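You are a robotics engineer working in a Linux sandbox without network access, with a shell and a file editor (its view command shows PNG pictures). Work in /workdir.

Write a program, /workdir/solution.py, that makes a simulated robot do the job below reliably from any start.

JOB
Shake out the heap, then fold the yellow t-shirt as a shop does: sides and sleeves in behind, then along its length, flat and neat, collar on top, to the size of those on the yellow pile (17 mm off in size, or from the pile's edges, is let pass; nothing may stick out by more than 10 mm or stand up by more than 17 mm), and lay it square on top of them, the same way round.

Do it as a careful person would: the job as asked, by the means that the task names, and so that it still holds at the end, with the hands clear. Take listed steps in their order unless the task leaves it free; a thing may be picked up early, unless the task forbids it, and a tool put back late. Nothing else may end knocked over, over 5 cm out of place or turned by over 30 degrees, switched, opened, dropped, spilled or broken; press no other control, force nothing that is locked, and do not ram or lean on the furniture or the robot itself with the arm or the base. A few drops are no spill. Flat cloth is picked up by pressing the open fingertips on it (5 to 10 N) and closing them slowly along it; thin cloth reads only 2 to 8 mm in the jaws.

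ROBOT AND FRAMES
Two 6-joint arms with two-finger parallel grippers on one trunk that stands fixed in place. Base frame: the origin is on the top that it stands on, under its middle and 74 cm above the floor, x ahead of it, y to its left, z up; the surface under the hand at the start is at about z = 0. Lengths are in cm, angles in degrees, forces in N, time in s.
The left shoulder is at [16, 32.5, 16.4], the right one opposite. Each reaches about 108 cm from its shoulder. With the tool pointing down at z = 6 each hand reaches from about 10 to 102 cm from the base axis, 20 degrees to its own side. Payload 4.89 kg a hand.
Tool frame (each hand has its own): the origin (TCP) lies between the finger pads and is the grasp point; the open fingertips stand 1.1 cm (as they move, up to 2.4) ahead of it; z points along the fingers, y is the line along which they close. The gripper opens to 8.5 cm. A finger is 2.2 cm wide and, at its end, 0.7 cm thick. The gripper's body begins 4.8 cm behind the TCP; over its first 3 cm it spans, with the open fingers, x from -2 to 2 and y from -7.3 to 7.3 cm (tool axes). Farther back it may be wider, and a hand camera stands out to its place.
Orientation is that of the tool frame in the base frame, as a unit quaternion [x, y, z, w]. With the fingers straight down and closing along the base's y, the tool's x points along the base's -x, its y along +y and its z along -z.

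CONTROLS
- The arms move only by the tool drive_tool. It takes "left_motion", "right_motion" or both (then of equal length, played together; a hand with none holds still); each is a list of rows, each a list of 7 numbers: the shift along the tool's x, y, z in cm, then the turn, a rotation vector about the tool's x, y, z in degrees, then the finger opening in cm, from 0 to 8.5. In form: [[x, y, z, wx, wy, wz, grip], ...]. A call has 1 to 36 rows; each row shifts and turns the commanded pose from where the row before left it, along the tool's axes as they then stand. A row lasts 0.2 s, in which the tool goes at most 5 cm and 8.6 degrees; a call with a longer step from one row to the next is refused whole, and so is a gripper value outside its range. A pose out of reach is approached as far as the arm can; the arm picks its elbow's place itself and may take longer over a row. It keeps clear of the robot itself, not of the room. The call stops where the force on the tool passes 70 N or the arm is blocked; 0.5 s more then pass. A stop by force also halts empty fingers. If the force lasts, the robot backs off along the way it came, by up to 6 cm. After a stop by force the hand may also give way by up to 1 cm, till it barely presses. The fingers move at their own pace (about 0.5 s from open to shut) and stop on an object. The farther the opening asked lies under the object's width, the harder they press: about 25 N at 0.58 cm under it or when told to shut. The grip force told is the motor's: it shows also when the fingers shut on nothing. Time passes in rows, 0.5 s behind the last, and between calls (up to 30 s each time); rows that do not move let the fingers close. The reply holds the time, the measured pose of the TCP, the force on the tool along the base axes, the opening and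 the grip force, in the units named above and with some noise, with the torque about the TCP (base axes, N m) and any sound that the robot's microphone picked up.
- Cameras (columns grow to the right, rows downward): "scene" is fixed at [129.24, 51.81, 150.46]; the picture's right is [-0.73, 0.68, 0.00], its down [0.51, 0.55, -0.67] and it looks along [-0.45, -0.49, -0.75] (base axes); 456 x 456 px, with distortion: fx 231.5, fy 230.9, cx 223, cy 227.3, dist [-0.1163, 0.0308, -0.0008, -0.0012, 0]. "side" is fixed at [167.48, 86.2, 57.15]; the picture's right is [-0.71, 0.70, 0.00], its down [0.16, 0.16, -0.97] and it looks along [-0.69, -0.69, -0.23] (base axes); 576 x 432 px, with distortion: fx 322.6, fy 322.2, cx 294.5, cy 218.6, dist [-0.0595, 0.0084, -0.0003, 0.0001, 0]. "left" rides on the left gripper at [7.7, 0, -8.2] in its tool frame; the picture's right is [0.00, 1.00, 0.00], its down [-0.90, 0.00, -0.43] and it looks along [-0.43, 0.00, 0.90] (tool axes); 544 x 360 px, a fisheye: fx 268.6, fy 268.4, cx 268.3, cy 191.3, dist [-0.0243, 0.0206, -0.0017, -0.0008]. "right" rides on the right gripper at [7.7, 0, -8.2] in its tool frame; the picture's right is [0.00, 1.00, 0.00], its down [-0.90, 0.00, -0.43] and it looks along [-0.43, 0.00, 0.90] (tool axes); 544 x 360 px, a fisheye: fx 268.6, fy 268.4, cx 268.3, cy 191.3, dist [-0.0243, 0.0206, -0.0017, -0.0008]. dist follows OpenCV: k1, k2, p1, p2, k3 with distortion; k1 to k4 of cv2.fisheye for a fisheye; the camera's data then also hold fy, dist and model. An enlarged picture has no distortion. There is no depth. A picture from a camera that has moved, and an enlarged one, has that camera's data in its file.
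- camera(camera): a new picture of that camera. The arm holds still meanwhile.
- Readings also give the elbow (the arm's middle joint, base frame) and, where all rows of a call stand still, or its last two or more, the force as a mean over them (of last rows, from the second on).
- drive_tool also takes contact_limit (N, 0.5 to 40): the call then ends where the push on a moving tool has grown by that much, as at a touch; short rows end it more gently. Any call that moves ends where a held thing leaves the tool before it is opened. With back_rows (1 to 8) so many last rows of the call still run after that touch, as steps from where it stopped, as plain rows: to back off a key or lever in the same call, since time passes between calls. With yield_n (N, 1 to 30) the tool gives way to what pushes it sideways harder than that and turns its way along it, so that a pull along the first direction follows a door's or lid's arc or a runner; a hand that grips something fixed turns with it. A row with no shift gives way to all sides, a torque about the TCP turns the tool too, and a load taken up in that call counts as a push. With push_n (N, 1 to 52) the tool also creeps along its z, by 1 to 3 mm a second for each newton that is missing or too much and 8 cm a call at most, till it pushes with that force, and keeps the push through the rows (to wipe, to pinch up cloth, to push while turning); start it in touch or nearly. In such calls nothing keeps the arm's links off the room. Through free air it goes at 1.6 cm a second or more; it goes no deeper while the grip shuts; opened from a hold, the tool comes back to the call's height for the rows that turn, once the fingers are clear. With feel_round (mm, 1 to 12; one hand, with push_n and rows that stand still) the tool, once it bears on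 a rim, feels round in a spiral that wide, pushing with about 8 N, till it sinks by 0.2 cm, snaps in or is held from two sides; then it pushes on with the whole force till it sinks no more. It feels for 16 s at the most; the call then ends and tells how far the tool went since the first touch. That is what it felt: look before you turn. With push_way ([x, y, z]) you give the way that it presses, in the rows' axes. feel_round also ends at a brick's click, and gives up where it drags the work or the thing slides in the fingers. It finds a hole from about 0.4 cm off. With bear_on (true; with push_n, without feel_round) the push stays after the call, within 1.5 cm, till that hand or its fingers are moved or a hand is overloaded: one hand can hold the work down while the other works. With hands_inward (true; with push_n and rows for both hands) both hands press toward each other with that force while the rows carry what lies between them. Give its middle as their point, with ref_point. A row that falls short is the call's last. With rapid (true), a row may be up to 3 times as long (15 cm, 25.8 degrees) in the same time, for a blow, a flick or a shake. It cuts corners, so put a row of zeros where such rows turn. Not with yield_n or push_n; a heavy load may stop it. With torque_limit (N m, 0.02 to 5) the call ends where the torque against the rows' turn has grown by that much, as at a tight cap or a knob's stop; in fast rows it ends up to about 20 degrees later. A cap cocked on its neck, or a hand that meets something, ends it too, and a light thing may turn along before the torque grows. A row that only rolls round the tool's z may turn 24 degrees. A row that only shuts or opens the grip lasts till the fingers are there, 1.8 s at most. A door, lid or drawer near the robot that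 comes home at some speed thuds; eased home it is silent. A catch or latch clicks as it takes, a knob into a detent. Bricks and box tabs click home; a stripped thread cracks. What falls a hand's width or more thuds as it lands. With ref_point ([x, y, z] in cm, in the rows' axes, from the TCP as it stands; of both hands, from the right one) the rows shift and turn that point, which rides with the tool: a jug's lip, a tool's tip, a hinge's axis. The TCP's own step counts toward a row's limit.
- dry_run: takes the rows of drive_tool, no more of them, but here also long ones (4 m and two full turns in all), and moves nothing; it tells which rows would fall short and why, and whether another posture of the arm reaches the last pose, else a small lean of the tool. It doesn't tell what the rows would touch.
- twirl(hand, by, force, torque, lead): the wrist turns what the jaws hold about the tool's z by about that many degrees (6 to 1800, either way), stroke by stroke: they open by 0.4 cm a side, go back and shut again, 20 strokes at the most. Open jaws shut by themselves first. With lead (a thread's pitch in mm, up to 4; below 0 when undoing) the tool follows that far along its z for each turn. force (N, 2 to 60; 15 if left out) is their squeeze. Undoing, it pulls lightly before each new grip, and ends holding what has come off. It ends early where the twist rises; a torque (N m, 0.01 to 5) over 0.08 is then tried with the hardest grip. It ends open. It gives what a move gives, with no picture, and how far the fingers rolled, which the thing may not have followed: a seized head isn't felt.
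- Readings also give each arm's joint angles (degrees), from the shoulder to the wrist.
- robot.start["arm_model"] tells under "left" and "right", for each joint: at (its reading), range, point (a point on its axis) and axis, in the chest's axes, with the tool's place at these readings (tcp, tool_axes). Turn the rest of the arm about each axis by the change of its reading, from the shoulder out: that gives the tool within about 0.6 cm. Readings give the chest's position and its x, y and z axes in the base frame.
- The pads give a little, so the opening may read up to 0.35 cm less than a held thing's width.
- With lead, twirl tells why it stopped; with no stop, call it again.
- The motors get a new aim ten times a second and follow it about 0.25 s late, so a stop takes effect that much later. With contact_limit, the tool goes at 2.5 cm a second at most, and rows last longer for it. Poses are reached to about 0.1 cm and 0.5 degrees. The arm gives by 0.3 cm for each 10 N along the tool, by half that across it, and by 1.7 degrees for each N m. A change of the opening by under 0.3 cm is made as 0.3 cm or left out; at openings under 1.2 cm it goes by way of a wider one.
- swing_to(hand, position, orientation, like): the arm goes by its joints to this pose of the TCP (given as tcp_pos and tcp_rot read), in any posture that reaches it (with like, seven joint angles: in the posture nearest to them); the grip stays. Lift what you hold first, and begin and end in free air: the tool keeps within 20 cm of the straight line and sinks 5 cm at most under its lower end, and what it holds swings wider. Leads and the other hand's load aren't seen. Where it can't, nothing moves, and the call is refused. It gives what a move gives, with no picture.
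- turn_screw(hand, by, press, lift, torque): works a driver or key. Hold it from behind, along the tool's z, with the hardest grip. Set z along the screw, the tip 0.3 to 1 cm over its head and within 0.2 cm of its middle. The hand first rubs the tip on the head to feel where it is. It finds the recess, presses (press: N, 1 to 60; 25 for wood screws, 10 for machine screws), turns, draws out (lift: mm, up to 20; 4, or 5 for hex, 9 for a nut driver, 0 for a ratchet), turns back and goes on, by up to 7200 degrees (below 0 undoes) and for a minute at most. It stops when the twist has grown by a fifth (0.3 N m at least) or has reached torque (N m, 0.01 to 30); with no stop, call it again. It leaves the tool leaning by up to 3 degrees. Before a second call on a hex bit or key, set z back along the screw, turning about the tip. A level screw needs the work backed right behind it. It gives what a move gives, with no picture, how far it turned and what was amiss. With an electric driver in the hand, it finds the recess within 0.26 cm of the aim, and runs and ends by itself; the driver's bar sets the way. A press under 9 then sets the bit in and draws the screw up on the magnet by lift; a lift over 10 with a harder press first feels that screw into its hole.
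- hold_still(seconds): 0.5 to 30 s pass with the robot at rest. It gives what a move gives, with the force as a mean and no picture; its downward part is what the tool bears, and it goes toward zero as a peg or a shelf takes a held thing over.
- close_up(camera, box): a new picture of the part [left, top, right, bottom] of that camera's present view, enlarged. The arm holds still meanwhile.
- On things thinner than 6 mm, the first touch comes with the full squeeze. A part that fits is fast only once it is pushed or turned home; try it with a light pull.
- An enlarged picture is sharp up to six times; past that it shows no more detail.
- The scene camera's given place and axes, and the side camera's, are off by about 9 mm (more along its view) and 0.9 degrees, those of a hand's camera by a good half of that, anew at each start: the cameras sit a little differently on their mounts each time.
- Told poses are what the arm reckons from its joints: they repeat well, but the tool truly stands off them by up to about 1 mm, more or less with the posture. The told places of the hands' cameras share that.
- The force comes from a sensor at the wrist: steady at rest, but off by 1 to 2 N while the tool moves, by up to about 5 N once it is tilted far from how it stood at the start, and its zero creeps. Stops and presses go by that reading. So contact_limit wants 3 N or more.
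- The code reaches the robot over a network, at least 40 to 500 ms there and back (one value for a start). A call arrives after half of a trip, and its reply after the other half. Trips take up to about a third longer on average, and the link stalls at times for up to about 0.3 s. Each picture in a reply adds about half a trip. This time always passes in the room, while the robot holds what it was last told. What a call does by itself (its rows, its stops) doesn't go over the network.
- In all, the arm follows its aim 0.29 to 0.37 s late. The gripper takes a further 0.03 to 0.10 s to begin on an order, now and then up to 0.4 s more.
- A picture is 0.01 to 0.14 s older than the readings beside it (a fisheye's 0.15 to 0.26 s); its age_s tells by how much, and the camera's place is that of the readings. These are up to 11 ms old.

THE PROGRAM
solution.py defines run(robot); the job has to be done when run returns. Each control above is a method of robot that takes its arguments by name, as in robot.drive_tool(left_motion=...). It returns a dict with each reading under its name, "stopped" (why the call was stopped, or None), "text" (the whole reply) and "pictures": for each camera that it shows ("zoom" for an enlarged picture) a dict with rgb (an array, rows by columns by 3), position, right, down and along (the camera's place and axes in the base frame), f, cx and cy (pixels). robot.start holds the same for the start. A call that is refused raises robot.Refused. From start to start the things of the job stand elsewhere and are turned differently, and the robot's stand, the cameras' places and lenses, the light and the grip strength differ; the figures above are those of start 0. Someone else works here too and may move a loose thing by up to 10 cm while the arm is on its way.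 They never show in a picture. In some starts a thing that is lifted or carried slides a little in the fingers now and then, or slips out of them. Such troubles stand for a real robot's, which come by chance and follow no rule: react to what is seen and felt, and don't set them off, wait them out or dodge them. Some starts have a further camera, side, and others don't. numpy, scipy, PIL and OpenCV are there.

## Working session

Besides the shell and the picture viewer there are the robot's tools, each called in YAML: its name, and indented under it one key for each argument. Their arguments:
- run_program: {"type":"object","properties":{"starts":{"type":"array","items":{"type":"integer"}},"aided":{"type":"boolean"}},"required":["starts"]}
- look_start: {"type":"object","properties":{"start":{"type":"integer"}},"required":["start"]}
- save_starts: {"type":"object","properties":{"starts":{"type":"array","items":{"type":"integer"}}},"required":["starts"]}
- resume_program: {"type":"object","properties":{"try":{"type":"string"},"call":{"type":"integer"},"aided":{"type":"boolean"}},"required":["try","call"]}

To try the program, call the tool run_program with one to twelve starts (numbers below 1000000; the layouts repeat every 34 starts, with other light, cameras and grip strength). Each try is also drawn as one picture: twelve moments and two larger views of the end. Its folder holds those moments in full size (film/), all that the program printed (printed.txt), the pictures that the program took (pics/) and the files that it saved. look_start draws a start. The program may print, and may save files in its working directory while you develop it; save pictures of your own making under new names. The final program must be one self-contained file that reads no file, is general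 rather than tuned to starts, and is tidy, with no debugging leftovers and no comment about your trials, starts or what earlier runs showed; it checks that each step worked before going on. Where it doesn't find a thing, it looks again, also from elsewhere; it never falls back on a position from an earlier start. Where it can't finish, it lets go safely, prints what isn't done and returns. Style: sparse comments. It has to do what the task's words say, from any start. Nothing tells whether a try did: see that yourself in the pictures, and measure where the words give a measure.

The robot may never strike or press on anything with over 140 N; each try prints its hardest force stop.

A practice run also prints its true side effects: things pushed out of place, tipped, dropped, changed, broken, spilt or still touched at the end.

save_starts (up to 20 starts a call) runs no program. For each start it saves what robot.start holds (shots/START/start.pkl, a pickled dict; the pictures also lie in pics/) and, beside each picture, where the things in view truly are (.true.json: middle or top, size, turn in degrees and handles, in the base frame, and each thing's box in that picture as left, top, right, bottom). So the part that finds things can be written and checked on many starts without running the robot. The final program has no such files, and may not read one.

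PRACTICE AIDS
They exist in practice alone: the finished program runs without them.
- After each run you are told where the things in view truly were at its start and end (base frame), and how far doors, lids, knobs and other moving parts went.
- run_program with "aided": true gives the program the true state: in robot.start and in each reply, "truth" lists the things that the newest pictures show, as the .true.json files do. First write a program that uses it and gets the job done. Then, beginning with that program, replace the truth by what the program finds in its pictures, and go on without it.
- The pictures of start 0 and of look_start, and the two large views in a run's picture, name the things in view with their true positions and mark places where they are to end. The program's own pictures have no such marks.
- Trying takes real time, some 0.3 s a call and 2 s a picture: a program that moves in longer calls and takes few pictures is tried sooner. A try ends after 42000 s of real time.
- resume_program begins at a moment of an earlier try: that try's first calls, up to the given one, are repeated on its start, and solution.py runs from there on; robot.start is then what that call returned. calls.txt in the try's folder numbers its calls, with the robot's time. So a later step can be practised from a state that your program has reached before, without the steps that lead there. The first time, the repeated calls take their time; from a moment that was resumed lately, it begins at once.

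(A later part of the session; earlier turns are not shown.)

```bash
cd /workdir; cat src/a_head.py src/c_rig.py src/e_hands.py src/dev.py
```

```text
"""Shakes out a heaped t-shirt, folds it as a shop does and lays it on the pile. Lengths are in cm."""
import itertools
import math

import cv2
import numpy as np
from scipy import ndimage
from scipy.optimize import least_squares
from scipy.spatial import cKDTree
from scipy.spatial.transform import Rotation

HANDS = ("left", "right")
OTHER = {"left": "right", "right": "left"}
UP = np.array([0.0, 0.0, 1.0])


def unit(v):
    v = np.asarray(v, float)
    return v / np.maximum(np.linalg.norm(v, axis=-1, keepdims=True), 1e-9)


def dist(a, b):
    return float(np.linalg.norm(np.asarray(a, float) - b))


def heading(deg):
    return np.array([math.cos(math.radians(deg)), math.sin(math.radians(deg))])


def bearing(v):
    return math.degrees(math.atan2(v[1], v[0]))


def wrap(deg):
    return (deg + 180.0) % 360.0 - 180.0


def perp(v):
    return np.array([-v[1], v[0]])


def at(xy, z):
    return np.array([xy[0], xy[1], z], float)


def tool(yaw, lean=(0.0, 0.0)):
    """Fingers down, the camera looking along yaw; lean (degrees along x, y) tips the wrist that way."""
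    upright = Rotation.from_euler("z", yaw, degrees=True).as_matrix() @ np.diag([-1.0, 1.0, -1.0])
    return Rotation.from_rotvec([-lean[1], lean[0], 0.0], degrees=True).as_matrix() @ upright


# ---------------------------------------------------------------- motion

FLOOR = 17.0
SCALES = np.array([1, 1, 1, 0.2, 0.4, 0.4, 0])


class Trouble(Exception):
    """A step did not work."""


def pose(xy, z, yaw, grip, lean=(0.0, 0.0)):
    """A hand's state: place, yaw, lean along x and y, finger opening."""
    return np.array([xy[0], xy[1], z, yaw, lean[0], lean[1], grip], float)


def changed(state, shift=(0.0, 0.0), z=None, grip=None):
    state = state.copy()
    state[:len(shift)] += shift
    if z is not None:
        state[2] = z
    if grip is not None:
        state[6] = grip
    return state


def rotations(states):
    flat = states.reshape(-1, 7)
    lean = Rotation.from_rotvec(np.stack([-flat[:, 5], flat[:, 4], 0 * flat[:, 0]], -1), degrees=True)
    turn = Rotation.from_euler("z", flat[:, 3], degrees=True)
    return ((lean * turn).as_matrix() * [-1.0, 1.0, -1.0]).reshape(states.shape[:-1] + (3, 3))


def densify(keys, step=4.6, turn=8.0):
    """Key states (n, 2, 7) of both hands, the first where they stand, to one state a row."""
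    steps = np.broadcast_to(step, len(keys) - 1)
    rows = []
    for a, b, length in zip(keys, keys[1:], steps):
        d = b - a
        spin, tilt = np.abs(d[:, 3]), np.hypot(d[:, 4], d[:, 5])
        lean = np.radians(np.maximum(np.hypot(a[:, 4], a[:, 5]), np.hypot(b[:, 4], b[:, 5])))
        count = max(np.linalg.norm(d[:, :3], axis=1).max() / length, np.sqrt(spin ** 2 + tilt ** 2 + spin * tilt * lean).max() / turn, 1)
        count = math.ceil(count - 1e-6)
        rows += [a + d * (k + 1) / count for k in range(count)]
    return np.array(rows)


def shortened(keys, free):
    """The keys after the first, without those that can be skipped."""
    way, k = [], 0
    while k < len(keys) - 1:
        k = next(n for n in range(len(keys) - 1, k, -1) if n == k + 1 or free(keys[k], keys[n]))
        way.append(keys[k])
    return np.array(way)


class Rig:
    """Both arms, driven by states in the base frame."""

    def __init__(self, robot):
        self.robot = robot
        self.arms = [Arm(robot.start, hand) for hand in HANDS]
        self.random = np.random.default_rng(0)
        self.state = np.zeros((2, 7))
        self.state[:, 6] = [8.5 if robot.start[hand + "_width"] > 1.5 else 0.0 for hand in HANDS]
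        self.read(robot.start)

    def read(self, reply):
        self.reply = reply
        for i, hand in enumerate(HANDS):
            rot = Rotation.from_quat(reply[hand + "_tcp_rot"]).as_matrix()
            lean = unit(-rot[:2, 2]) * math.degrees(math.acos(min(1.0, -rot[2, 2])))
            yaw = bearing(-(tool(0, lean) @ tool(0).T).T[:2] @ rot[:, 0])
            joints = reply[hand + "_joint angles"]
            near = self.arms[i].side * (joints[0] - joints[6])
            give = 0.03 * max(0.0, reply[hand + "_wrist_force"][2] - 2.0)
            place = np.array(reply[hand + "_tcp_pos"]) - give * UP
            self.state[i, :6] = [*place, near + wrap(yaw - near), *lean]
        return reply

    def width(self, i):
        return self.reply[HANDS[i] + "_width"]

    def force(self, i):
        return np.array(self.reply[HANDS[i] + "_wrist_force"])

    def unwound(self, i, state):
        """The same state, with the yaw that lies within the wrist's range."""
        joints = self.arms[i].solve(state[:3], rotations(state))[0]
        near = self.arms[i].side * (joints[0] - joints[5])
        return np.array([*state[:3], near + wrap(state[3] - near), *state[4:]])

    def rooms(self, states):
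        """For pairs of states (..., 2, 7): the clearance of the left arm, of the right arm, and between the two."""
        solved = [arm.solve(states[..., i, :3], rotations(states[..., i, :])) for i, arm in enumerate(self.arms)]
        return np.stack([solved[0][2], solved[1][2], arms_gap(solved[0][1], solved[1][1])], -1)

    def room(self, states):
        return self.rooms(states).min(-1)

    def play(self, rows, **options):
        """Sends the states (n, 2, 7) as rows; returns why the robot stopped, or None."""
        states = np.concatenate([self.state[None], rows])
        rots = rotations(states)
        motion = {}
        for i, hand in enumerate(HANDS):
            if np.ptp(states[:, i], axis=0).max() > 1e-6:
                before = rots[:-1, i].transpose(0, 2, 1)
                shifts = np.einsum("nij,nj->ni", before, np.diff(states[:, i, :3], axis=0))
                turns = Rotation.from_matrix(before @ rots[1:, i]).as_rotvec(degrees=True)
                motion[hand + "_motion"] = np.hstack([shifts, turns, np.clip(states[1:, i, 6:], 0, 8.5)])
        for first in range(0, len(rows) if motion else 0, 36):
            self.read(self.robot.drive_tool(**{k: m[first:first + 36].tolist() for k, m in motion.items()}, **options))
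            self.state[:, 6] = rows[first:first + 36][-1, :, 6]
            if self.reply["stopped"]:
                return self.reply["stopped"]
        return None

    def follow(self, keys, step=4.6, turn=8.0, **options):
        return self.play(densify(np.concatenate([self.state[None], keys]), step, turn), **options)

    def settle(self):
        self.read(self.robot.hold_still(seconds=0.5))

    def route(self, goal, margin):
        """Key states that take the hands to the goal, clear of the robot and above what lies on the table."""
        ends = np.array([self.state, goal])
        spare = self.rooms(ends) - 0.25

        def free(*keys):
            rows = densify(np.array(keys), 3.0, 6.0)
            away = rows[:, None] - ends
            lowest = np.minimum(FLOOR, (ends[..., 2] + 2 * np.linalg.norm(away[..., :2], axis=-1)).min(1))
            far = np.linalg.norm(away * SCALES, axis=-1)
            need = np.minimum(margin, (spare + 0.04 * np.concatenate([far, far.max(-1, keepdims=True)], -1)).min(1))
            return (rows[..., 2] > lowest - 0.1).all() and (self.rooms(rows) >= need).all()

        def joined(a, b):
            ways = ([a, b], [a, np.array([b[0], a[1]]), b], [a, np.array([a[0], b[1]]), b])
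            return next((way for way in ways if free(*way)), None)

        raised, moving = ends.copy(), np.linalg.norm((goal - self.state) * SCALES, axis=-1) > 0.5
        raised[:, moving, 2] = np.maximum(raised[:, moving, 2], FLOOR)
        trees = [[[end, top] if free(end, top) else [end]] for end, top in zip(ends, raised)]
        side, branch = 0, trees[0][0]
        for attempt in range(1500):
            if branch:
                other = min(trees[1 - side], key=lambda way: np.linalg.norm((way[-1] - branch[-1]) * SCALES) * self.random.uniform(1, 2))
                middle = joined(branch[-1], other[-1])
                if middle:
                    return shortened((branch + middle + other[::-1])[::1 - 2 * side], free)
            side = attempt % 2
            branch = trees[side][self.random.integers(len(trees[side]))]
            branch = branch + [self.wander(branch[-1])]
            branch = branch if free(*branch[-2:]) else None
            trees[side] += [branch] if branch else []
        raise Trouble("no free way for the arms")

    def wander(self, states):
        """The states with one hand moved at random, mostly up and toward upright."""
        states, i, size = states.copy(), self.random.integers(2), self.random.choice([4, 10, 20])
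        states[i, :6] += size * self.random.normal([0, 0, 0.4, 0, 0, 0], [1, 1, 0.6, 2, 1, 1])
        states[i, 2] = min(states[i, 2], 55)
        states[i, 4:6] *= 1 - size / 25
        states[i] = self.unwound(i, states[i])
        return states

    def travel(self, left=None, right=None):
        goal = np.array([self.state[i] if s is None else self.unwound(i, s) for i, s in enumerate((left, right))])
        for margin in (3.8, 5.0, 6.0):
            keys = self.route(goal, margin)
            keys[:, :, 6] = goal[:, 6]
            if not self.follow(keys) and np.abs(self.state - goal)[:, :3].max() < 2.0:
                return
            log("SHORT", margin, keys.round(1).tolist(), self.state.round(1).tolist(), self.reply["text"])  # dev
        raise Trouble("an arm did not get through")


# ---------------------------------------------------------------- planning for two hands that hold cloth

REACH = 2.4
LEANS = np.array([(a, b) for a in range(-75, 76, 15) for b in range(-75, 76, 15) if math.hypot(a, b) < 80], float)
NUDGES = np.array(list(itertools.product((-10, -5, 0, 5, 10), repeat=2)), float)
FLIPS = list(itertools.product((0, 180), repeat=2))
TWISTS = list(itertools.product(range(0, 360, 30), repeat=2))


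def finger_reach(opening):
    return math.sqrt(32.66 - (opening / 2 - 0.6) ** 2) - 3.3


def fingertips(states):
    return states[..., :3] + REACH * rotations(states)[..., 2]


def touching_corner(states):
    """Where a leaning fingertip meets the table, from its middle, in the tool's axes."""
    return -0.7 * np.tanh(4 * rotations(states)[..., 2, :1]) * [1, 0, 0]


def strain(room):
    return 0.15 * np.maximum(0, 6.5 - room) ** 2 + 40 * np.maximum(0, 3.3 - room)


class Path:
    """Marks for both hands: states whose places are the fingertips' and whose leans are only wished for."""

    def __init__(self, tilt=(0.0, 0.0)):
        self.marks, self.stages, self.weights, self.tilt = [], [], [], tilt

    def add(self, stage, tips, angle, grip=0.0, roll=(0.0, 0.0), weight=0.25):
        """The hands face each other along the angle, which points from the right one to the left."""
        splay = 12 * heading(angle)
        mark = np.array([[*tips[0], angle - 180, *(roll + splay), grip], [*tips[1], angle, *(roll - splay), grip]])
        last = self.marks[-1] if self.marks else mark
        count = math.ceil(max(np.linalg.norm(mark[:, :3] - last[:, :3], axis=1).max() / 11, 1))
        self.marks += [last + (mark - last) * (k + 1) / count for k in range(count)]
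        self.stages += [stage] * count
        self.weights += [0.25] * (count - 1) + [weight]

    def hold(self, stage, centre, z, angle, gap, **options):
        reach = gap / 2 * heading(angle)
        self.add(stage, [at(centre + reach, z), at(centre - reach, z)], angle, **options)

    def carry(self, stage, centre, z, angle, gap):
        """Goes to that hold, turning the line between the hands on the way."""
        left, right = self.marks[-1][:, :3]
        begun = self.marks[-1][1, 3]
        begin = np.array([*(left + right) / 2, begun + wrap(bearing(left - right) - begun), dist(left, right)])
        change = np.array([*centre, z, angle, gap]) - begin
        count = math.ceil(max(np.linalg.norm(change[:3]) + abs(change[3]) * gap / 115, abs(change[3]) / 2, 1) / 11)
        for share in np.arange(1, count + 1) / count:
            x, y, height, turn, apart = begin + change * [share, share, math.sqrt(share), share, share]
            self.hold(stage, np.array([x, y]), height, turn, apart)


class Plan:
    def __init__(self, cost, states=None, stages=(), twists=None):
        self.cost, self.states, self.stages, self.twists = cost, states, np.array(stages), twists

    def __getitem__(self, stage):
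        return self.states[self.stages == stage].copy()


NO_PLAN = Plan(np.inf)


def cheapest_way(own, moves, pairs):
    """One choice a mark for each hand, at the least sum of their own, moving and shared costs."""
    if not pairs:
        return [np.array(x) for x in zip(*(cheapest_chain(own[i], moves[i]) for i in (0, 1)))]
    total, steps = own[0][0][:, None] + own[1][0] + pairs.get(0, 0), []
    for k in range(1, len(own[0])):
        first = total[:, None, :] + moves[0][k - 1][:, :, None]
        second = first.min(0)[:, :, None] + moves[1][k - 1][None]
        steps.append((first.argmin(0), second.argmin(1)))
        total = second.min(1) + own[0][k][:, None] + own[1][k] + pairs.get(k, 0)
    chain = [np.unravel_index(total.argmin(), total.shape)]
    for first, second in steps[::-1]:
        right = second[chain[-1]]
        chain.append((first[chain[-1][0], right], right))
    return np.array([total.min()]), np.array(chain[::-1]).T


def cheapest_chain(own, moves):
    total, steps = own[0], []
    for cost, move in zip(own[1:], moves):
        steps.append((total[:, None] + move).argmin(0))
        total = (total[:, None] + move).min(0) + cost
    chain = [total.argmin()]
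    for step in steps[::-1]:
        chain.append(step[chain[-1]])
    return total.min(), chain[::-1]


class Planner:
    """Leans and turns the hands along a path so that the arms keep clear of the robot and of the scene."""

    def __init__(self, rig, scene):
        self.rig, self.scene = rig, scene

    def options(self, i, path, twist, leans, caution=0.0):
        """States, links, costs and costs of moving on, for leans (marks, n, 2) along and across the hand's yaw."""
        marks = np.array(path.marks)
        states = np.repeat(marks[:, i, None], leans.shape[1], axis=1)
        odd = wrap(2 * twist) / 2
        pinching = np.isin(path.stages, ("above", "pinch"))
        lifted = np.cumsum(~pinching) / (path.stages.count("lift") + 1e-9)
        states[..., 3] += (twist - odd * np.minimum(lifted, 1))[:, None]
        yaw = np.radians(states[..., 3:4])
        states[..., 4:6] = leans * np.cos(yaw) + leans[..., ::-1] * [-1, 1] * np.sin(yaw)
        states[pinching, :, 4:6] += path.tilt
        rots = rotations(states)
        states[..., :3] -= REACH * rots[..., 2]
        _, links, room = self.rig.arms[i].solve(states[..., :3], rots)
        cost = strain(np.minimum(room - caution, self.scene.headroom(links) + 2.5))
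        cost += np.array(path.weights)[:, None] * ((states[..., 4:6] - marks[:, i, None, 4:6]) ** 2).sum(-1) / 900
        cost += 1e3 * (pinching[:, None] & (leans[..., 1] != 0))
        cost += (15 * (marks[:, i, 2] < 3) * np.maximum(0, 2.5 - MAP.sample(self.scene.apart, marks[:, i, :2])))[:, None]
        tops = np.stack([marks[:, 0, :3], marks[:, :, :3].mean(1), marks[:, 1, :3]], 1)
        curtain = segment_gaps(links[:, :, :4], np.stack([tops, tops * [1, 1, 0]], 2)[:, None]) - LINK_RADII[:4, None]
        cost += 0.1 * np.maximum(0, 3 - curtain.min((-1, -2))) ** 2
        jumps = np.linalg.norm(leans[:-1, :, None] - leans[1:, None], axis=-1)
        moves = (jumps / 40) ** 2 + 1e3 * (jumps > 22)
        return states, links, cost, moves

    def together(self, sides, bound):
        pairs = {}
        while True:
            costs, chain = cheapest_way([side[2] for side in sides], [side[3] for side in sides], pairs)
            if costs.sum() >= bound:
                return np.inf, chain
            links = [side[1][np.arange(len(picks)), picks] for side, picks in zip(sides, chain)]
            tight = [k for k in np.flatnonzero(arms_gap(*links) < 6) if k not in pairs]
            if not tight:
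                return costs.sum(), chain
            pairs.update({k: strain(arms_gaps(sides[0][1][k], sides[1][1][k])) for k in tight})

    def refined(self, path, twists, leans, bound):
        """The cost and the states for the best leans near these that are clear between the marks too."""
        for caution in (0.0, 0.5, 1.0):
            fine = [self.options(i, path, twists[i], leans[i][:, None] + NUDGES, caution) for i in (0, 1)]
            cost, chain = self.together(fine, bound)
            if cost >= bound:
                break
            states = np.stack([side[0][np.arange(len(picks)), picks] for side, picks in zip(fine, chain)], 1)
            if "pinch" in path.stages:
                states[..., :3] -= np.einsum("khij,hj->khi", rotations(states), touching_corner(states[1]))
            if self.rig.room(densify(states)).min() > 2.8:
                return cost, states
            leans = [leans[i] + NUDGES[chain[i]] for i in (0, 1)]
        return np.inf, None

    def plans(self, path, twists, bound):
        """Plans for these turns of the two hands about their own axes, the cheapest first."""
        coarse = np.broadcast_to(LEANS, (len(path.marks), *LEANS.shape))
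        sides = [{twist: self.options(i, path, twist, coarse) for twist in {pair[i] for pair in twists}} for i in (0, 1)]
        alone = [{twist: cheapest_chain(*side[2:])[0] for twist, side in choices.items()} for choices in sides]
        extra = {pair: sum(0.5 * abs(heading(t)[1]) + 0.3 * (abs(wrap(t)) > 90) for t in pair) for pair in twists}
        found = []
        for least, pair in sorted((alone[0][pair[0]] + alone[1][pair[1]] + extra[pair], pair) for pair in twists):
            cost, chain = self.together([sides[i][pair[i]] for i in (0, 1)], 2 * bound + 5) if least < 2 * bound else (np.inf, None)
            if cost < np.inf:
                cost, states = self.refined(path, pair, LEANS[chain], bound)
                if cost < bound:
                    found.append(Plan(cost + extra[pair], states, path.stages, pair))
                    bound = min(bound, cost + 2.0 * (len(twists) > 4))
        return sorted(found, key=lambda plan: plan.cost)

    def fit(self, path, twists=FLIPS, bound=150.0):
        return (self.plans(path, twists, bound) + [NO_PLAN])[0]


import pickle, time
T0 = time.time()
COUNT = [0]
def keep(name, obj):
    COUNT[0] += 1
    with open("k%03d_%s.pkl" % (COUNT[0], name), "wb") as f: pickle.dump(obj, f)
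def log(*a):
    with open("log.txt", "a") as f: print(*a, file=f)
def say(rig, tag):
    L = rig.reply
    log(tag, "t=%.1f real=%.0f" % (L["clock"], time.time() - T0), *[f"{h[0]}:{L[h+'_tcp_pos']} F{L[h+'_wrist_force']} w{L[h+'_width']}" for h in HANDS], L["stopped"] or "")
def tee(rep):
    for t in rep.get("truth", []):
        if t["name"] == "yellow t-shirt": return t
TAG = ["x"]
def tell(rep):
    t = tee(rep)
    if t: log("   ", COUNT[0], TAG[0], t["own_corners"], t["neck"], t["lies_open"], t["top_z"], "real=%.0f" % (time.time() - T0))
class Budget(Exception): pass
def budget():
    if time.time() - T0 > LIMIT[0]: raise Budget()
LIMIT = [3000]
CAMS = {}
KEYS = {(41, 59, 28, 39, 5, 34): 0, (40, 49, 28, 39, 5, 32): 1, (56, 3, 30, 51, -50, 27): 2, (52, 58, 37, 39, 2, 32): 3, (41, 60, 29, 39, 4, 30): 4, (40, 45, 36, 39, 2, 36): 5, (41, 52, 34, 47, 1, 29): 6, (44, 55, 31, 46, 9, 31): 7, (40, 46, 36, 39, 5, 35): 8, (54, 14, 33, 59, -49, 34): 9, (42, 55, 35, 39, 4, 34): 10, (56, 7, 29, 47, -46, 31): 11, (41, 54, 29, 47, 2, 30): 12, (39, 54, 32, 56, 2, 31): 13, (60, 2, 30, 54, -47, 35): 14, (54, 57, 26, 47, 8, 36): 15, (47, 1, 27, 45, -34, 37): 16, (46, 11, 37, 58, -37, 35): 17, (45, 61, 30, 38, 7, 37): 18, (55, 10, 28, 48, -36, 35): 19, (44, 56, 30, 39, 5, 33): 20, (55, 11, 27, 56, -36, 34): 21, (44, 60, 27, 39, 3, 36): 22, (37, 55, 27, 39, 2, 35): 23, (45, 52, 28, 39, 3, 36): 24, (55, 10, 32, 60, -51, 34): 25, (42, 58, 34, 47, 3, 32): 26, (46, 62, 29, 47, 1, 27): 27, (42, 60, 31, 46, 9, 30): 28, (56, 6, 37, 55, -33, 35): 29, (44, 51, 28, 39, 5, 37): 30, (47, 63, 29, 39, 3, 35): 31, (52, 56, 35, 39, 0, 36): 32, (39, 52, 32, 47, 9, 32): 33}
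def which(robot):
    k = np.array(robot.start['left_tcp_pos'] + robot.start['right_tcp_pos'])
    return min(KEYS.items(), key=lambda e: dist(e[0], k))[1]

VARIANTS = {}
def setup(robot):
    log("start", which(robot))
def snap(rig, point, half, tag):
    if "side" not in rig.robot.start["pictures"] or not hasattr(rig.robot, "dry_run"): return
    v = View(rig.robot.start["pictures"]["side"]); c = v.pixels(point); r = half * v.focal[0] / dist(v.place, point)
    try:
        rep = rig.robot.close_up(camera="side", box=np.clip([c - r, c + r], 0, v.clear.shape[::-1]).round().astype(int).ravel().tolist())
    except rig.robot.Refused as e: return log("snap refused", e)
    keep("side-" + tag, dict(pic=rep["pictures"]["zoom"], truth=rep.get("truth"))); TAG0 = TAG[0]; TAG[0] = tag; tell(rep); TAG[0] = TAG0
```

```bash
cd /workdir; cat src/f_scene.py src/g_paths.py src/h_places.py
```

```text
# ---------------------------------------------------------------- the table and what lies on it

MAP = Grid((15, 0), 100, 0.5)


def find_table(views):
    """The corners of the rectangle whose edges all views agree on."""
    total, count = np.zeros((2, MAP.size, MAP.size), np.float32), np.zeros((MAP.size, MAP.size), np.float32)
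    for view in views:
        rgb, seen = view.flat(MAP)
        slopes = np.array(np.gradient(MAP.blur(grey(rgb), 0.5))[::-1])
        total += seen * slopes / (np.hypot(*slopes) + 0.015)
        count += seen
    edge, known = total / np.maximum(count, 2), count > 0
    ticks, best = np.arange(-120, 120, 0.5), (-np.inf, None)

    def evidence(angle):
        axes = np.array([heading(angle), heading(angle + 90)])
        turned = np.stack(np.meshgrid(ticks, ticks, indexing="ij"), -1) @ axes
        cells = MAP.cells(turned).astype(np.float32)
        x, y, seen = (cv2.remap(layer, cells, None, cv2.INTER_LINEAR) for layer in (*edge, known.astype(np.float32)))
        return axes, [np.abs(x * axes[0, 0] + y * axes[0, 1]), np.abs(x * axes[1, 0] + y * axes[1, 1]).T], [seen, seen.T]

    angles = np.arange(0, 90, 0.5)
    sharpness = [sum(np.sort((layer ** 2).sum(1))[-6:].sum() for layer in evidence(a)[1]) for a in angles]
    axes, layers, seen = evidence(angles[np.argmax(sharpness)])
    lines = []
    for layer in layers:
        profile = (layer ** 2).sum(1)
        peaks = np.flatnonzero(profile == ndimage.maximum_filter1d(profile, 7))
        peaks = peaks[np.argsort(-profile[peaks])]
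        lines += [peaks[ticks[peaks] < -2][:6], peaks[ticks[peaks] > 2][:6]]
    sums = [np.cumsum(ndimage.maximum_filter1d(layer, 3, axis=0) - 0.3 * s, axis=1) for layer, s in zip(layers, seen)]
    for a, b, c, d in itertools.product(*lines):
        score = (sums[0][[a, b], d] - sums[0][[a, b], c]).sum() + (sums[1][[c, d], b] - sums[1][[c, d], a]).sum()
        score -= 0.3 * (b - a + d - c)
        if score > best[0] and min(b - a, d - c) > 100:
            best = (score, ticks[[[a, c], [b, c], [b, d], [a, d]]] @ axes)
    log("table", best[0], best[1].round().tolist())  # dev
    if best[0] < 0:
        raise Trouble("the table's edges were not found")
    return best[1]


def colours(rgb, table):
    """What is yellow and what is red in a picture, told against the bare table in that picture."""
    if table.sum() < 100:
        return np.zeros((2, *table.shape), bool)
    red, green, blue = np.moveaxis(np.log(cv2.GaussianBlur(rgb, (0, 0), 0.8).astype(np.float32) + 8), -1, 0)
    yellow, red = green - blue - 0.8 * (red - green), red - green - 0.3 * (green - blue)
    bare = table & (yellow < np.percentile(yellow[table], 15) + 0.12)
    yellow, red = yellow - np.median(yellow[bare]), red - np.median(red[bare])
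    strong = yellow[table & (yellow > 0.16)]
    return yellow > max(0.12, 0.45 * np.median(strong) if len(strong) > 100 else 0.16), red > 0.11


def votes(masks, seen):
    """For each cell, the share of the views seeing it that put it in the mask."""
    return np.sum(np.array(masks) & seen, axis=0) / np.maximum(np.sum(seen, axis=0), 1)


def hull(points):
    return cv2.convexHull(np.asarray(points, np.float32))[:, 0].astype(float)


def find_things(views, table):
    """The footprints of the yellow things and of all others."""
    yellow, busy, seen = [], [], []
    for view in views:
        rgb, clear = view.flat(MAP, 2.0)
        clear &= MAP.grow(table, -2)
        yellow.append(ndimage.binary_fill_holes(MAP.close(colours(rgb, clear)[0], 1.5)))
        sharp = np.hypot(*np.gradient(grey(rgb))) > 0.06
        busy.append(MAP.blur(sharp & clear, 2.0) > 0.12 * MAP.blur(clear, 2.0))
        seen.append(clear)
    yellow = [MAP.fill(hull(MAP.outline(piece))) for piece in MAP.pieces(MAP.close(votes(yellow, seen) > 0.6, -1), 60)]
    busy = votes(busy, seen) > 0.8
    for piece in yellow:
        busy &= ~MAP.grow(piece, 6)
    others = MAP.pieces(MAP.close(MAP.close(busy, 2), -3), 50)
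    return yellow, [MAP.fill(hull(MAP.outline(piece))) for piece in others]


class Frame:
    """Shirt coordinates laid on the table: u runs from the collar to the hem, v across."""

    def __init__(self, origin, angle):
        self.origin, self.angle = np.asarray(origin, float), angle
        self.axes = np.array([heading(angle), heading(angle + 90)])

    def xy(self, uv):
        return self.origin + np.asarray(uv, float) @ self.axes

    def uv(self, xy):
        return (np.asarray(xy, float) - self.origin) @ self.axes.T


class Box(Frame):
    """A folded shirt's rectangle, with the origin in the middle of its collar end."""

    def __init__(self, centre, angle, length, width, top=0.0):
        super().__init__(centre - length / 2 * heading(angle), angle)
        self.centre, self.length, self.width, self.top = centre, length, width, top

    def narrowed(self, by):
        return Box(self.centre, self.angle, self.length, self.width - by, self.top)

    def outside(self, xy):
        """How far these spots lie beyond its edges."""
        return (np.abs((xy - self.centre) @ self.axes.T) - [self.length / 2, self.width / 2]).max(-1)

    def corners(self, margin=0.0):
        signs = np.array([(1, 1), (-1, 1), (-1, -1), (1, -1)])
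        return self.centre + signs * [self.length / 2 + margin, self.width / 2 + margin] @ self.axes


class Scene:
    """The table and what has to be left alone on it."""

    def __init__(self, rig, table, others, pile):
        self.table, self.others = table, others
        self.feet = [(arm.base[:2], 8.5) for arm in rig.arms] + [(np.zeros(2), 6.0)]
        self.set_pile(pile)

    def set_pile(self, pile):
        self.pile = pile
        things = [(mask, 10.0) for mask in self.others] + [(MAP.fill(pile.corners(1.5)), pile.top)]
        free = self.table.copy()
        self.height = np.zeros(free.shape, np.float32)
        for mask, top in things:
            free &= ~mask
            self.height = np.maximum(self.height, np.clip(top + 1.5 * (MAP.depth(mask) + 1.5), 0, top))
        self.apart = MAP.depth(free | ~self.table)
        for centre, radius in self.feet:
            free &= np.linalg.norm(MAP.points()[..., :2] - centre, axis=-1) > radius
        self.free = MAP.depth(free)

    def headroom(self, links):
        ends = links[..., 4:10, :, :]
        return (ends[..., 2] - LINK_RADII[4:10, None] - MAP.sample(self.height, ends[..., :2])).min((-1, -2))


# ---------------------------------------------------------------- the shirt and the ways it is handled

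LENGTH, HALF_WIDTH = 44.0, 15.7
HALF_OUTLINE = [(0, 5.4), (5, 14), (10, 24), (18.3, 19.8), (18, HALF_WIDTH), (LENGTH, HALF_WIDTH)]
OUTLINE = np.array(HALF_OUTLINE + [(u, -v) for u, v in HALF_OUTLINE[::-1]])
SHOULDER = np.array([(5, 14), (6.5, 16.5), (10, 17.5), (16, 17)])
SLEEVE_GRIP, HEM_GRIP = np.array([10.5, 22.5]), np.array([42.5, 14.5])
SLEEVE_SPAN, HEM_SPAN = 43.0, 28.5
HANG, LAY_BACK, LAY_CURVE = 45.0, 47.0, [(41, 38), (29, 28), (7, 4.5), (0, 1.0)]


def hand_line(angle):
    """The bearing from the right hand to the left, counted so that turning between two of them never crosses the arms."""
    return 90 + wrap(angle - 90)


def pinch_path(points, z, angle, opening, tilt=(0.0, 0.0)):
    path = Path(tilt)
    path.add("above", [at(point, z + 6) for point in points], angle, opening)
    path.add("pinch", [at(point, z) for point in points], angle, weight=1.5)
    return path


def leave(path, way, opening, wipe):
    tips, angle = path.marks[-1][:, :3], path.marks[-1][1, 3]
    roll = path.marks[-1][:, 4:6].mean(0)
    path.add("open", tips + 0.1 * UP, angle, opening, roll)
    path.add("wipe", tips + wipe, angle, opening, roll)
    path.add("rise", tips + wipe + at(way, 5), angle, opening, roll)


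class Lay:
    """Where hanging cloth is laid out: the hands end at `end`, going along `angle`, the left one on that side."""

    def __init__(self, end, angle, side, cost=0.0):
        self.end, self.way, self.side, self.cost = end, heading(angle), side, cost
        self.line = hand_line(angle + 90 * side)
        self.top = end - LAY_BACK * self.way

    def finish(self, path, gap):
        path.hold("stretch", self.top, HANG, self.line, gap)
        path.hold("shake", self.top, HANG - 10, self.line, gap)
        path.hold("shake", self.top, HANG, self.line, gap)
        for back, z in LAY_CURVE:
            path.hold("lay", self.end - back * self.way, z, self.line, gap)
        path.weights[-1] = 1.0
        leave(path, self.way, 1.4, at(3.5 * self.way, -0.2))
        return path

    def path_from(self, points, z, opening, gap):
        line = hand_line(bearing(points[0] - points[1]))
        path = pinch_path(points, z, line, opening)
        path.add("lift", [at(point, 6 + 5 * z) for point in points], line)
        path.carry("lift", self.top, HANG, self.line, min(max(dist(*points) - 2, 20), gap - 2))
        return self.finish(path, gap)


def flap_path(points, feet, line, opening, level, slack):
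    """Takes the cloth at the points over the crease on which the feet lie, and lets it go at that height."""
    inward, radius = unit(feet[0] - points[0]), np.linalg.norm(feet - points, axis=1) - opening / 2
    path = pinch_path(points, 0.0, line, opening)
    for turn in (30, 60, 90, 120, 150, 180):
        across, up = heading(turn)
        heights = 0.5 + 0.9 * radius * up + (level - 0.5) * turn / 180
        path.add("fold", np.c_[feet - np.outer(radius * across, inward), heights], line, roll=inward * turn / 5)
    path.weights[-1] = 1.0
    leave(path, inward, slack, at((3 * slack - 1) * inward, 0.0))
    return path


def side_fold_path(frame, grips, crease, order):
    """Takes the sleeve and the hem corner (u, v) over the crease; with order 1 the left hand has the hem."""
    grips, line = np.array(grips)[::-order], hand_line(frame.angle + 90 - 90 * order)
    return flap_path(frame.xy(grips), frame.xy(np.c_[grips[:, 0], [crease, crease]]), line, 2.5, 1.5, 1.4)


def grips_of(box, u, side):
    """Two spots across a folded shirt, the left hand's on that side, and the line between the hands."""
    across = side * (box.width / 2 - 1.7)
    return box.xy([(u, across), (u, -across)]), hand_line(box.angle + 90 * side)


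def hem_fold_path(strip, crease, side):
    points, line = grips_of(strip, strip.length - 1.1, side)
    return flap_path(points, grips_of(strip, crease, side)[0], line, 2.8, 2.2, 1.6)


def pile_keys(path, pile, side, packet, run_up):
    """Draws the hanging shirt's lower end over the pile's collar end, lays it down and opens the far fingers."""
    line, gap, hang = hand_line(pile.angle - 90 * side), packet.width - 3.7, pile.length - 4.2
    end, way = (pile.length + packet.length) / 2 - 3.4, pile.axes[0]
    keys = [(-run_up / 2.4, hang - 3, 0), (4.5, hang - 7, 10), (11, 7.5, 15), (end - 3, 4, 20), (end, 1.8, 20)]
    (path.carry if path.marks else path.hold)("lift", pile.xy((-run_up, 0)), pile.top + hang + 2, line, gap)
    for along, height, roll in keys:
        path.hold("lay", pile.xy((along, 0)), pile.top + height, line, gap, roll=roll * way)
    path.weights[-1] = 1.0
    for stage, height in (("open", 2.7), ("rise", 8.0)):
        path.hold(stage, pile.xy((end + 2.8, 0)), pile.top + height, line, gap, grip=6.4, roll=20 * way)
    return path


def place_path(packet, pile, side, run_up):
    """Lifts the folded shirt by its fold and takes it to the pile."""
    points, line = grips_of(packet, packet.length - 2.0, side)
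    path, hang = pinch_path(points, 0.4, line, 5.0, 8 * packet.axes[0]), pile.length - 4.0
    for along, height in ((0.06, 0.14), (0.27, 0.47), (0.46, 0.8), (0.58, 1.1)):
        path.hold("lift", packet.xy((packet.length - 4 - along * hang, 0)), 1 + height * hang, line, packet.width - 3.7)
    return pile_keys(path, pile, side, packet, run_up)


# ---------------------------------------------------------------- choosing where to work

class Layout:
    """Ranks the places on the table for laying the shirt out and for folding it."""

    def __init__(self, planner):
        self.planner, self.scene, self.arms = planner, planner.scene, planner.rig.arms
        self.grid = Grid((15, 0), 92, 4.0)
        self.ease = {z: [self._ease(arm, z) for arm in self.arms] for z in (0.0, HANG)}
        spots = MAP.points()[::5, ::5, :2][self.scene.free[::5, ::5] > 10]
        self.angles = np.tile(np.arange(0, 360, 15), len(spots))
        self.centres = np.repeat(spots, 24, axis=0)
        ways = np.stack([np.cos(np.radians(self.angles)), np.sin(np.radians(self.angles))], -1)
        self.axes = np.stack([ways, ways[:, ::-1] * [-1, 1]], 1)
        self.pile_ways = {side: self._pile_way(side) for side in (1, -1)}
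        self.pile_sides = {side: way[0] for side, way in self.pile_ways.items()}
        self.folding = {side: self._folding_places(side) for side in (1, -1)}
        log("layout", self.pile_ways, {k: [(l.end.round().tolist(), round(bearing(l.way)), round(l.cost, 1)) for l in v] for k, v in self.folding.items()})  # dev

    def _ease(self, arm, z):
        tips = self.grid.points(z)[:, :, None]
        leans = np.array([size * heading(way) for size in (25, 50) for way in range(0, 360, 45)] + [(0, 0)])
        states = np.zeros((*tips.shape[:2], len(leans), 7))
        states[..., 3] = np.degrees(np.arctan2(tips[..., 1] - arm.base[1], tips[..., 0] - arm.base[0]))
        states[..., 4:6] = leans
        rots = rotations(states)
        room = arm.solve(tips - REACH * rots[..., 2], rots)[2]
        return np.minimum((strain(room) + (leans ** 2).sum(1) / 700).min(-1), 100)

    def effort(self, left, right, z=0.0):
        """A quick guess at the cost of having the hands at these places."""
        lines = [np.stack([arm.base[:2] + 0 * tip, tip], -2)[..., None, :, :] for arm, tip in zip(self.arms, (left, right))]
        apart = segment_gaps(*lines)[..., 0, 0]
        reach = sum(self.grid.sample(ease, tip) for ease, tip in zip(self.ease[z], (left, right)))
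        return reach + 0.08 * np.maximum(0, 15 - apart) ** 2

    def _xy(self, u, v):
        """That spot of the shirt for every candidate place."""
        return self.centres + np.array([u - LENGTH / 2, v]) @ self.axes

    def _pair(self, u, v, z=0.0):
        return self.effort(self._xy(u, v), self._xy(u, -v), z)

    def _crowding(self, outline):
        ring = np.concatenate([np.linspace(a, b, 5)[1:] for a, b in zip(outline, np.roll(outline, -1, axis=0))])
        margin, apart = (np.min([MAP.sample(room, self._xy(*uv)) for uv in ring], axis=0) for room in (self.scene.free, self.scene.apart))
        return 0.25 * (np.maximum(0, 5 - margin) ** 2 + np.maximum(0, 6 - apart) ** 2) + 10 * np.maximum(0, -margin)

    def _laying(self, u, side, gap):
        return self._pair(u - LAY_BACK, side * gap / 2, HANG) + self._pair(u, side * gap / 2)

    def _best(self, costs, count):
        """The cheapest candidates that differ from one another."""
        costs, chosen = costs.copy(), []
        while len(chosen) < count and costs.min() < 100:
            k = costs.argmin()
            chosen.append(k)
            costs[(np.linalg.norm(self.centres - self.centres[k], axis=1) < 7) & (np.abs(wrap(self.angles - self.angles[k])) < 20)] = np.inf
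        return chosen

    def _folded(self, frame, length):
        return Box(frame.xy((length / 2, 0)), frame.angle, length, self.scene.pile.width)

    def _pile_way(self, side):
        """The cost of laying the shirt on the pile, with the run-up and the narrowing of the hold that it takes."""
        pile, best = self.scene.pile, (np.inf, 6.0, 0.0)
        for extra, run_up, narrower in ((0, 6.0, 0.0), (4, 3.0, 0.0), (12, 3.0, 2.0), (20, 3.0, 4.0)):
            if extra < best[0]:
                packet = Box(pile.centre, pile.angle, pile.length - 0.5, pile.width - narrower)
                best = min(best, (extra + self.planner.fit(pile_keys(Path(), pile, side, packet, run_up)).cost, run_up, narrower))
        return best

    def _folding_places(self, side):
        """Lays, with the left hand on that side, after which the shirt can be folded and taken to the pile."""
        crease, crowding = self.scene.pile.width / 2, self._crowding(OUTLINE - [[2, 0]] * (OUTLINE[:, :1] < 5))
        costs = crowding.copy()
        for flap in (1, -1):
            spots = [[self._xy(u, flap * across) for u, across in (grip, (grip[0], 2 * crease - grip[1]))] for grip in (SLEEVE_GRIP, HEM_GRIP)]
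            costs += np.minimum(*(sum(self.effort(*pair) for pair in zip(*spots[::order])) for order in (1, -1)))
        costs += np.minimum(*(self._pair(self.scene.pile.length - 2, 7.7 * s) + self.pile_sides[s] - min(self.pile_sides.values()) for s in (1, -1)))
        costs += np.minimum(*(self._pair(LENGTH - 1, 7.7 * s) + self._pair(3, 7.7 * s) for s in (1, -1)))
        costs += self._laying(HEM_GRIP[0], side, HEM_SPAN)
        lays = []
        for k in self._best(costs, 8):
            frame = Frame(self._xy(0, 0)[k], self.angles[k])
            lay = Lay(frame.xy((HEM_GRIP[0] - 1.3, 0)), frame.angle, side, crowding[k])
            bound = min([120.0] + [other.cost + 10 for other in lays])
            lay.cost += self.planner.fit(lay.finish(Path(), HEM_SPAN), bound=bound).cost
            if lay.cost < bound:
                again = pinch_path(frame.xy(HEM_GRIP * [[1, side], [1, -side]]), 0.0, lay.line, 2.7)
                lay.cost += min(25.0, self.planner.fit(again, bound=25.0).cost)
                lay.cost += self.folding_cost(frame, bound - lay.cost)
            if lay.cost < bound:
                lays.append(lay)
        return sorted(lays, key=lambda lay: lay.cost)

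    def folding_cost(self, frame, bound):
        cost = 0.0
        for flap in (1, -1):
            grips = np.array([SLEEVE_GRIP, HEM_GRIP]) * [1, flap]
            cost += self.side_fold(frame, grips, flap * self.scene.pile.width / 2, bound - cost).cost
        least = min(self.pile_sides.values())
        cost += self.hem_fold(self._folded(frame, LENGTH), self.scene.pile.length, bound - cost).cost
        return cost + self.placing(self._folded(frame, self.scene.pile.length - 1), bound - cost + least).cost - least

    def _cheapest(self, paths, bound):
        best = NO_PLAN
        for path in sorted(paths, key=lambda path: self.effort(*path.marks[1][:, :2])):
            if bound > 0:
                best = min(best, self.planner.fit(path, bound=min(bound, best.cost)), key=lambda plan: plan.cost)
        return best

    def side_fold(self, frame, grips, crease, bound=150.0):
        return self._cheapest([side_fold_path(frame, grips, crease, order) for order in (1, -1)], bound)

    def hem_fold(self, strip, crease, bound=250.0):
        return self._cheapest([hem_fold_path(strip, crease, side) for side in (1, -1)], bound)

    def placing(self, packet, bound=250.0):
        sides = [side for side, cost in self.pile_sides.items() if cost < bound] or [1, -1]
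        ways = [(side, *self.pile_ways[side][1:]) for side in sides]
        return self._cheapest([place_path(packet.narrowed(by), self.scene.pile, side, run_up) for side, run_up, by in ways], bound)

    def opening_places(self, gap, length):
        """Lays after which the end that comes down first, `length` behind the hands, can be taken for the last lay."""
        outline = np.array([(LENGTH - length, 17), (LENGTH - 8, 17), (LENGTH, gap / 2 + 2)])
        costs = self._crowding(np.concatenate([outline, outline[::-1] * [1, -1]]))
        onward = {side: min([60.0] + [lay.cost for lay in lays]) for side, lays in self.folding.items()}
        grips = {side: self._pair(LENGTH - length + 4, -side * 14) for side in (1, -1)}
        costs += sum(np.minimum(*(1.5 * grips[s] + onward[s * face] for s in (1, -1))) for face in (1, -1)) / 2 - min(onward.values())
        lays = []
        for side in (1, -1):
            total = costs + self._laying(LENGTH, side, gap)
            lays += [Lay(self._xy(LENGTH, 0)[k], self.angles[k], side, total[k]) for k in self._best(total, 6)]
        return sorted(lays, key=lambda lay: lay.cost)

    def spreading(self, options, opening, gap, twists, z=0.0):
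        """The cheapest of the options (the two hands' grips, lays), as its plan and its lay."""
        best, chosen, tries = NO_PLAN, None, []
        for points, lays in options:
            line = hand_line(bearing(points[0] - points[1]))
            pinches = self.planner.plans(pinch_path(points, z, line, opening), twists, 100.0)[:3]
            tries += [(pinches[0].cost + lay.cost + abs(lay.line - line) / 90, points, lay, pinches) for lay in lays if pinches]
        for least, points, lay, pinches in sorted(tries, key=lambda entry: entry[0])[:8]:
            if least < best.cost:
                pairs = [pinch.twists for pinch in pinches] if len(twists) > 4 else twists
                plan = self.planner.fit(lay.path_from(points, z, opening, gap), pairs, min(150.0, best.cost - lay.cost))
                if plan.cost + lay.cost < best.cost:
                    best, chosen = plan, lay
                    best.cost += lay.cost
        return best, chosen
```

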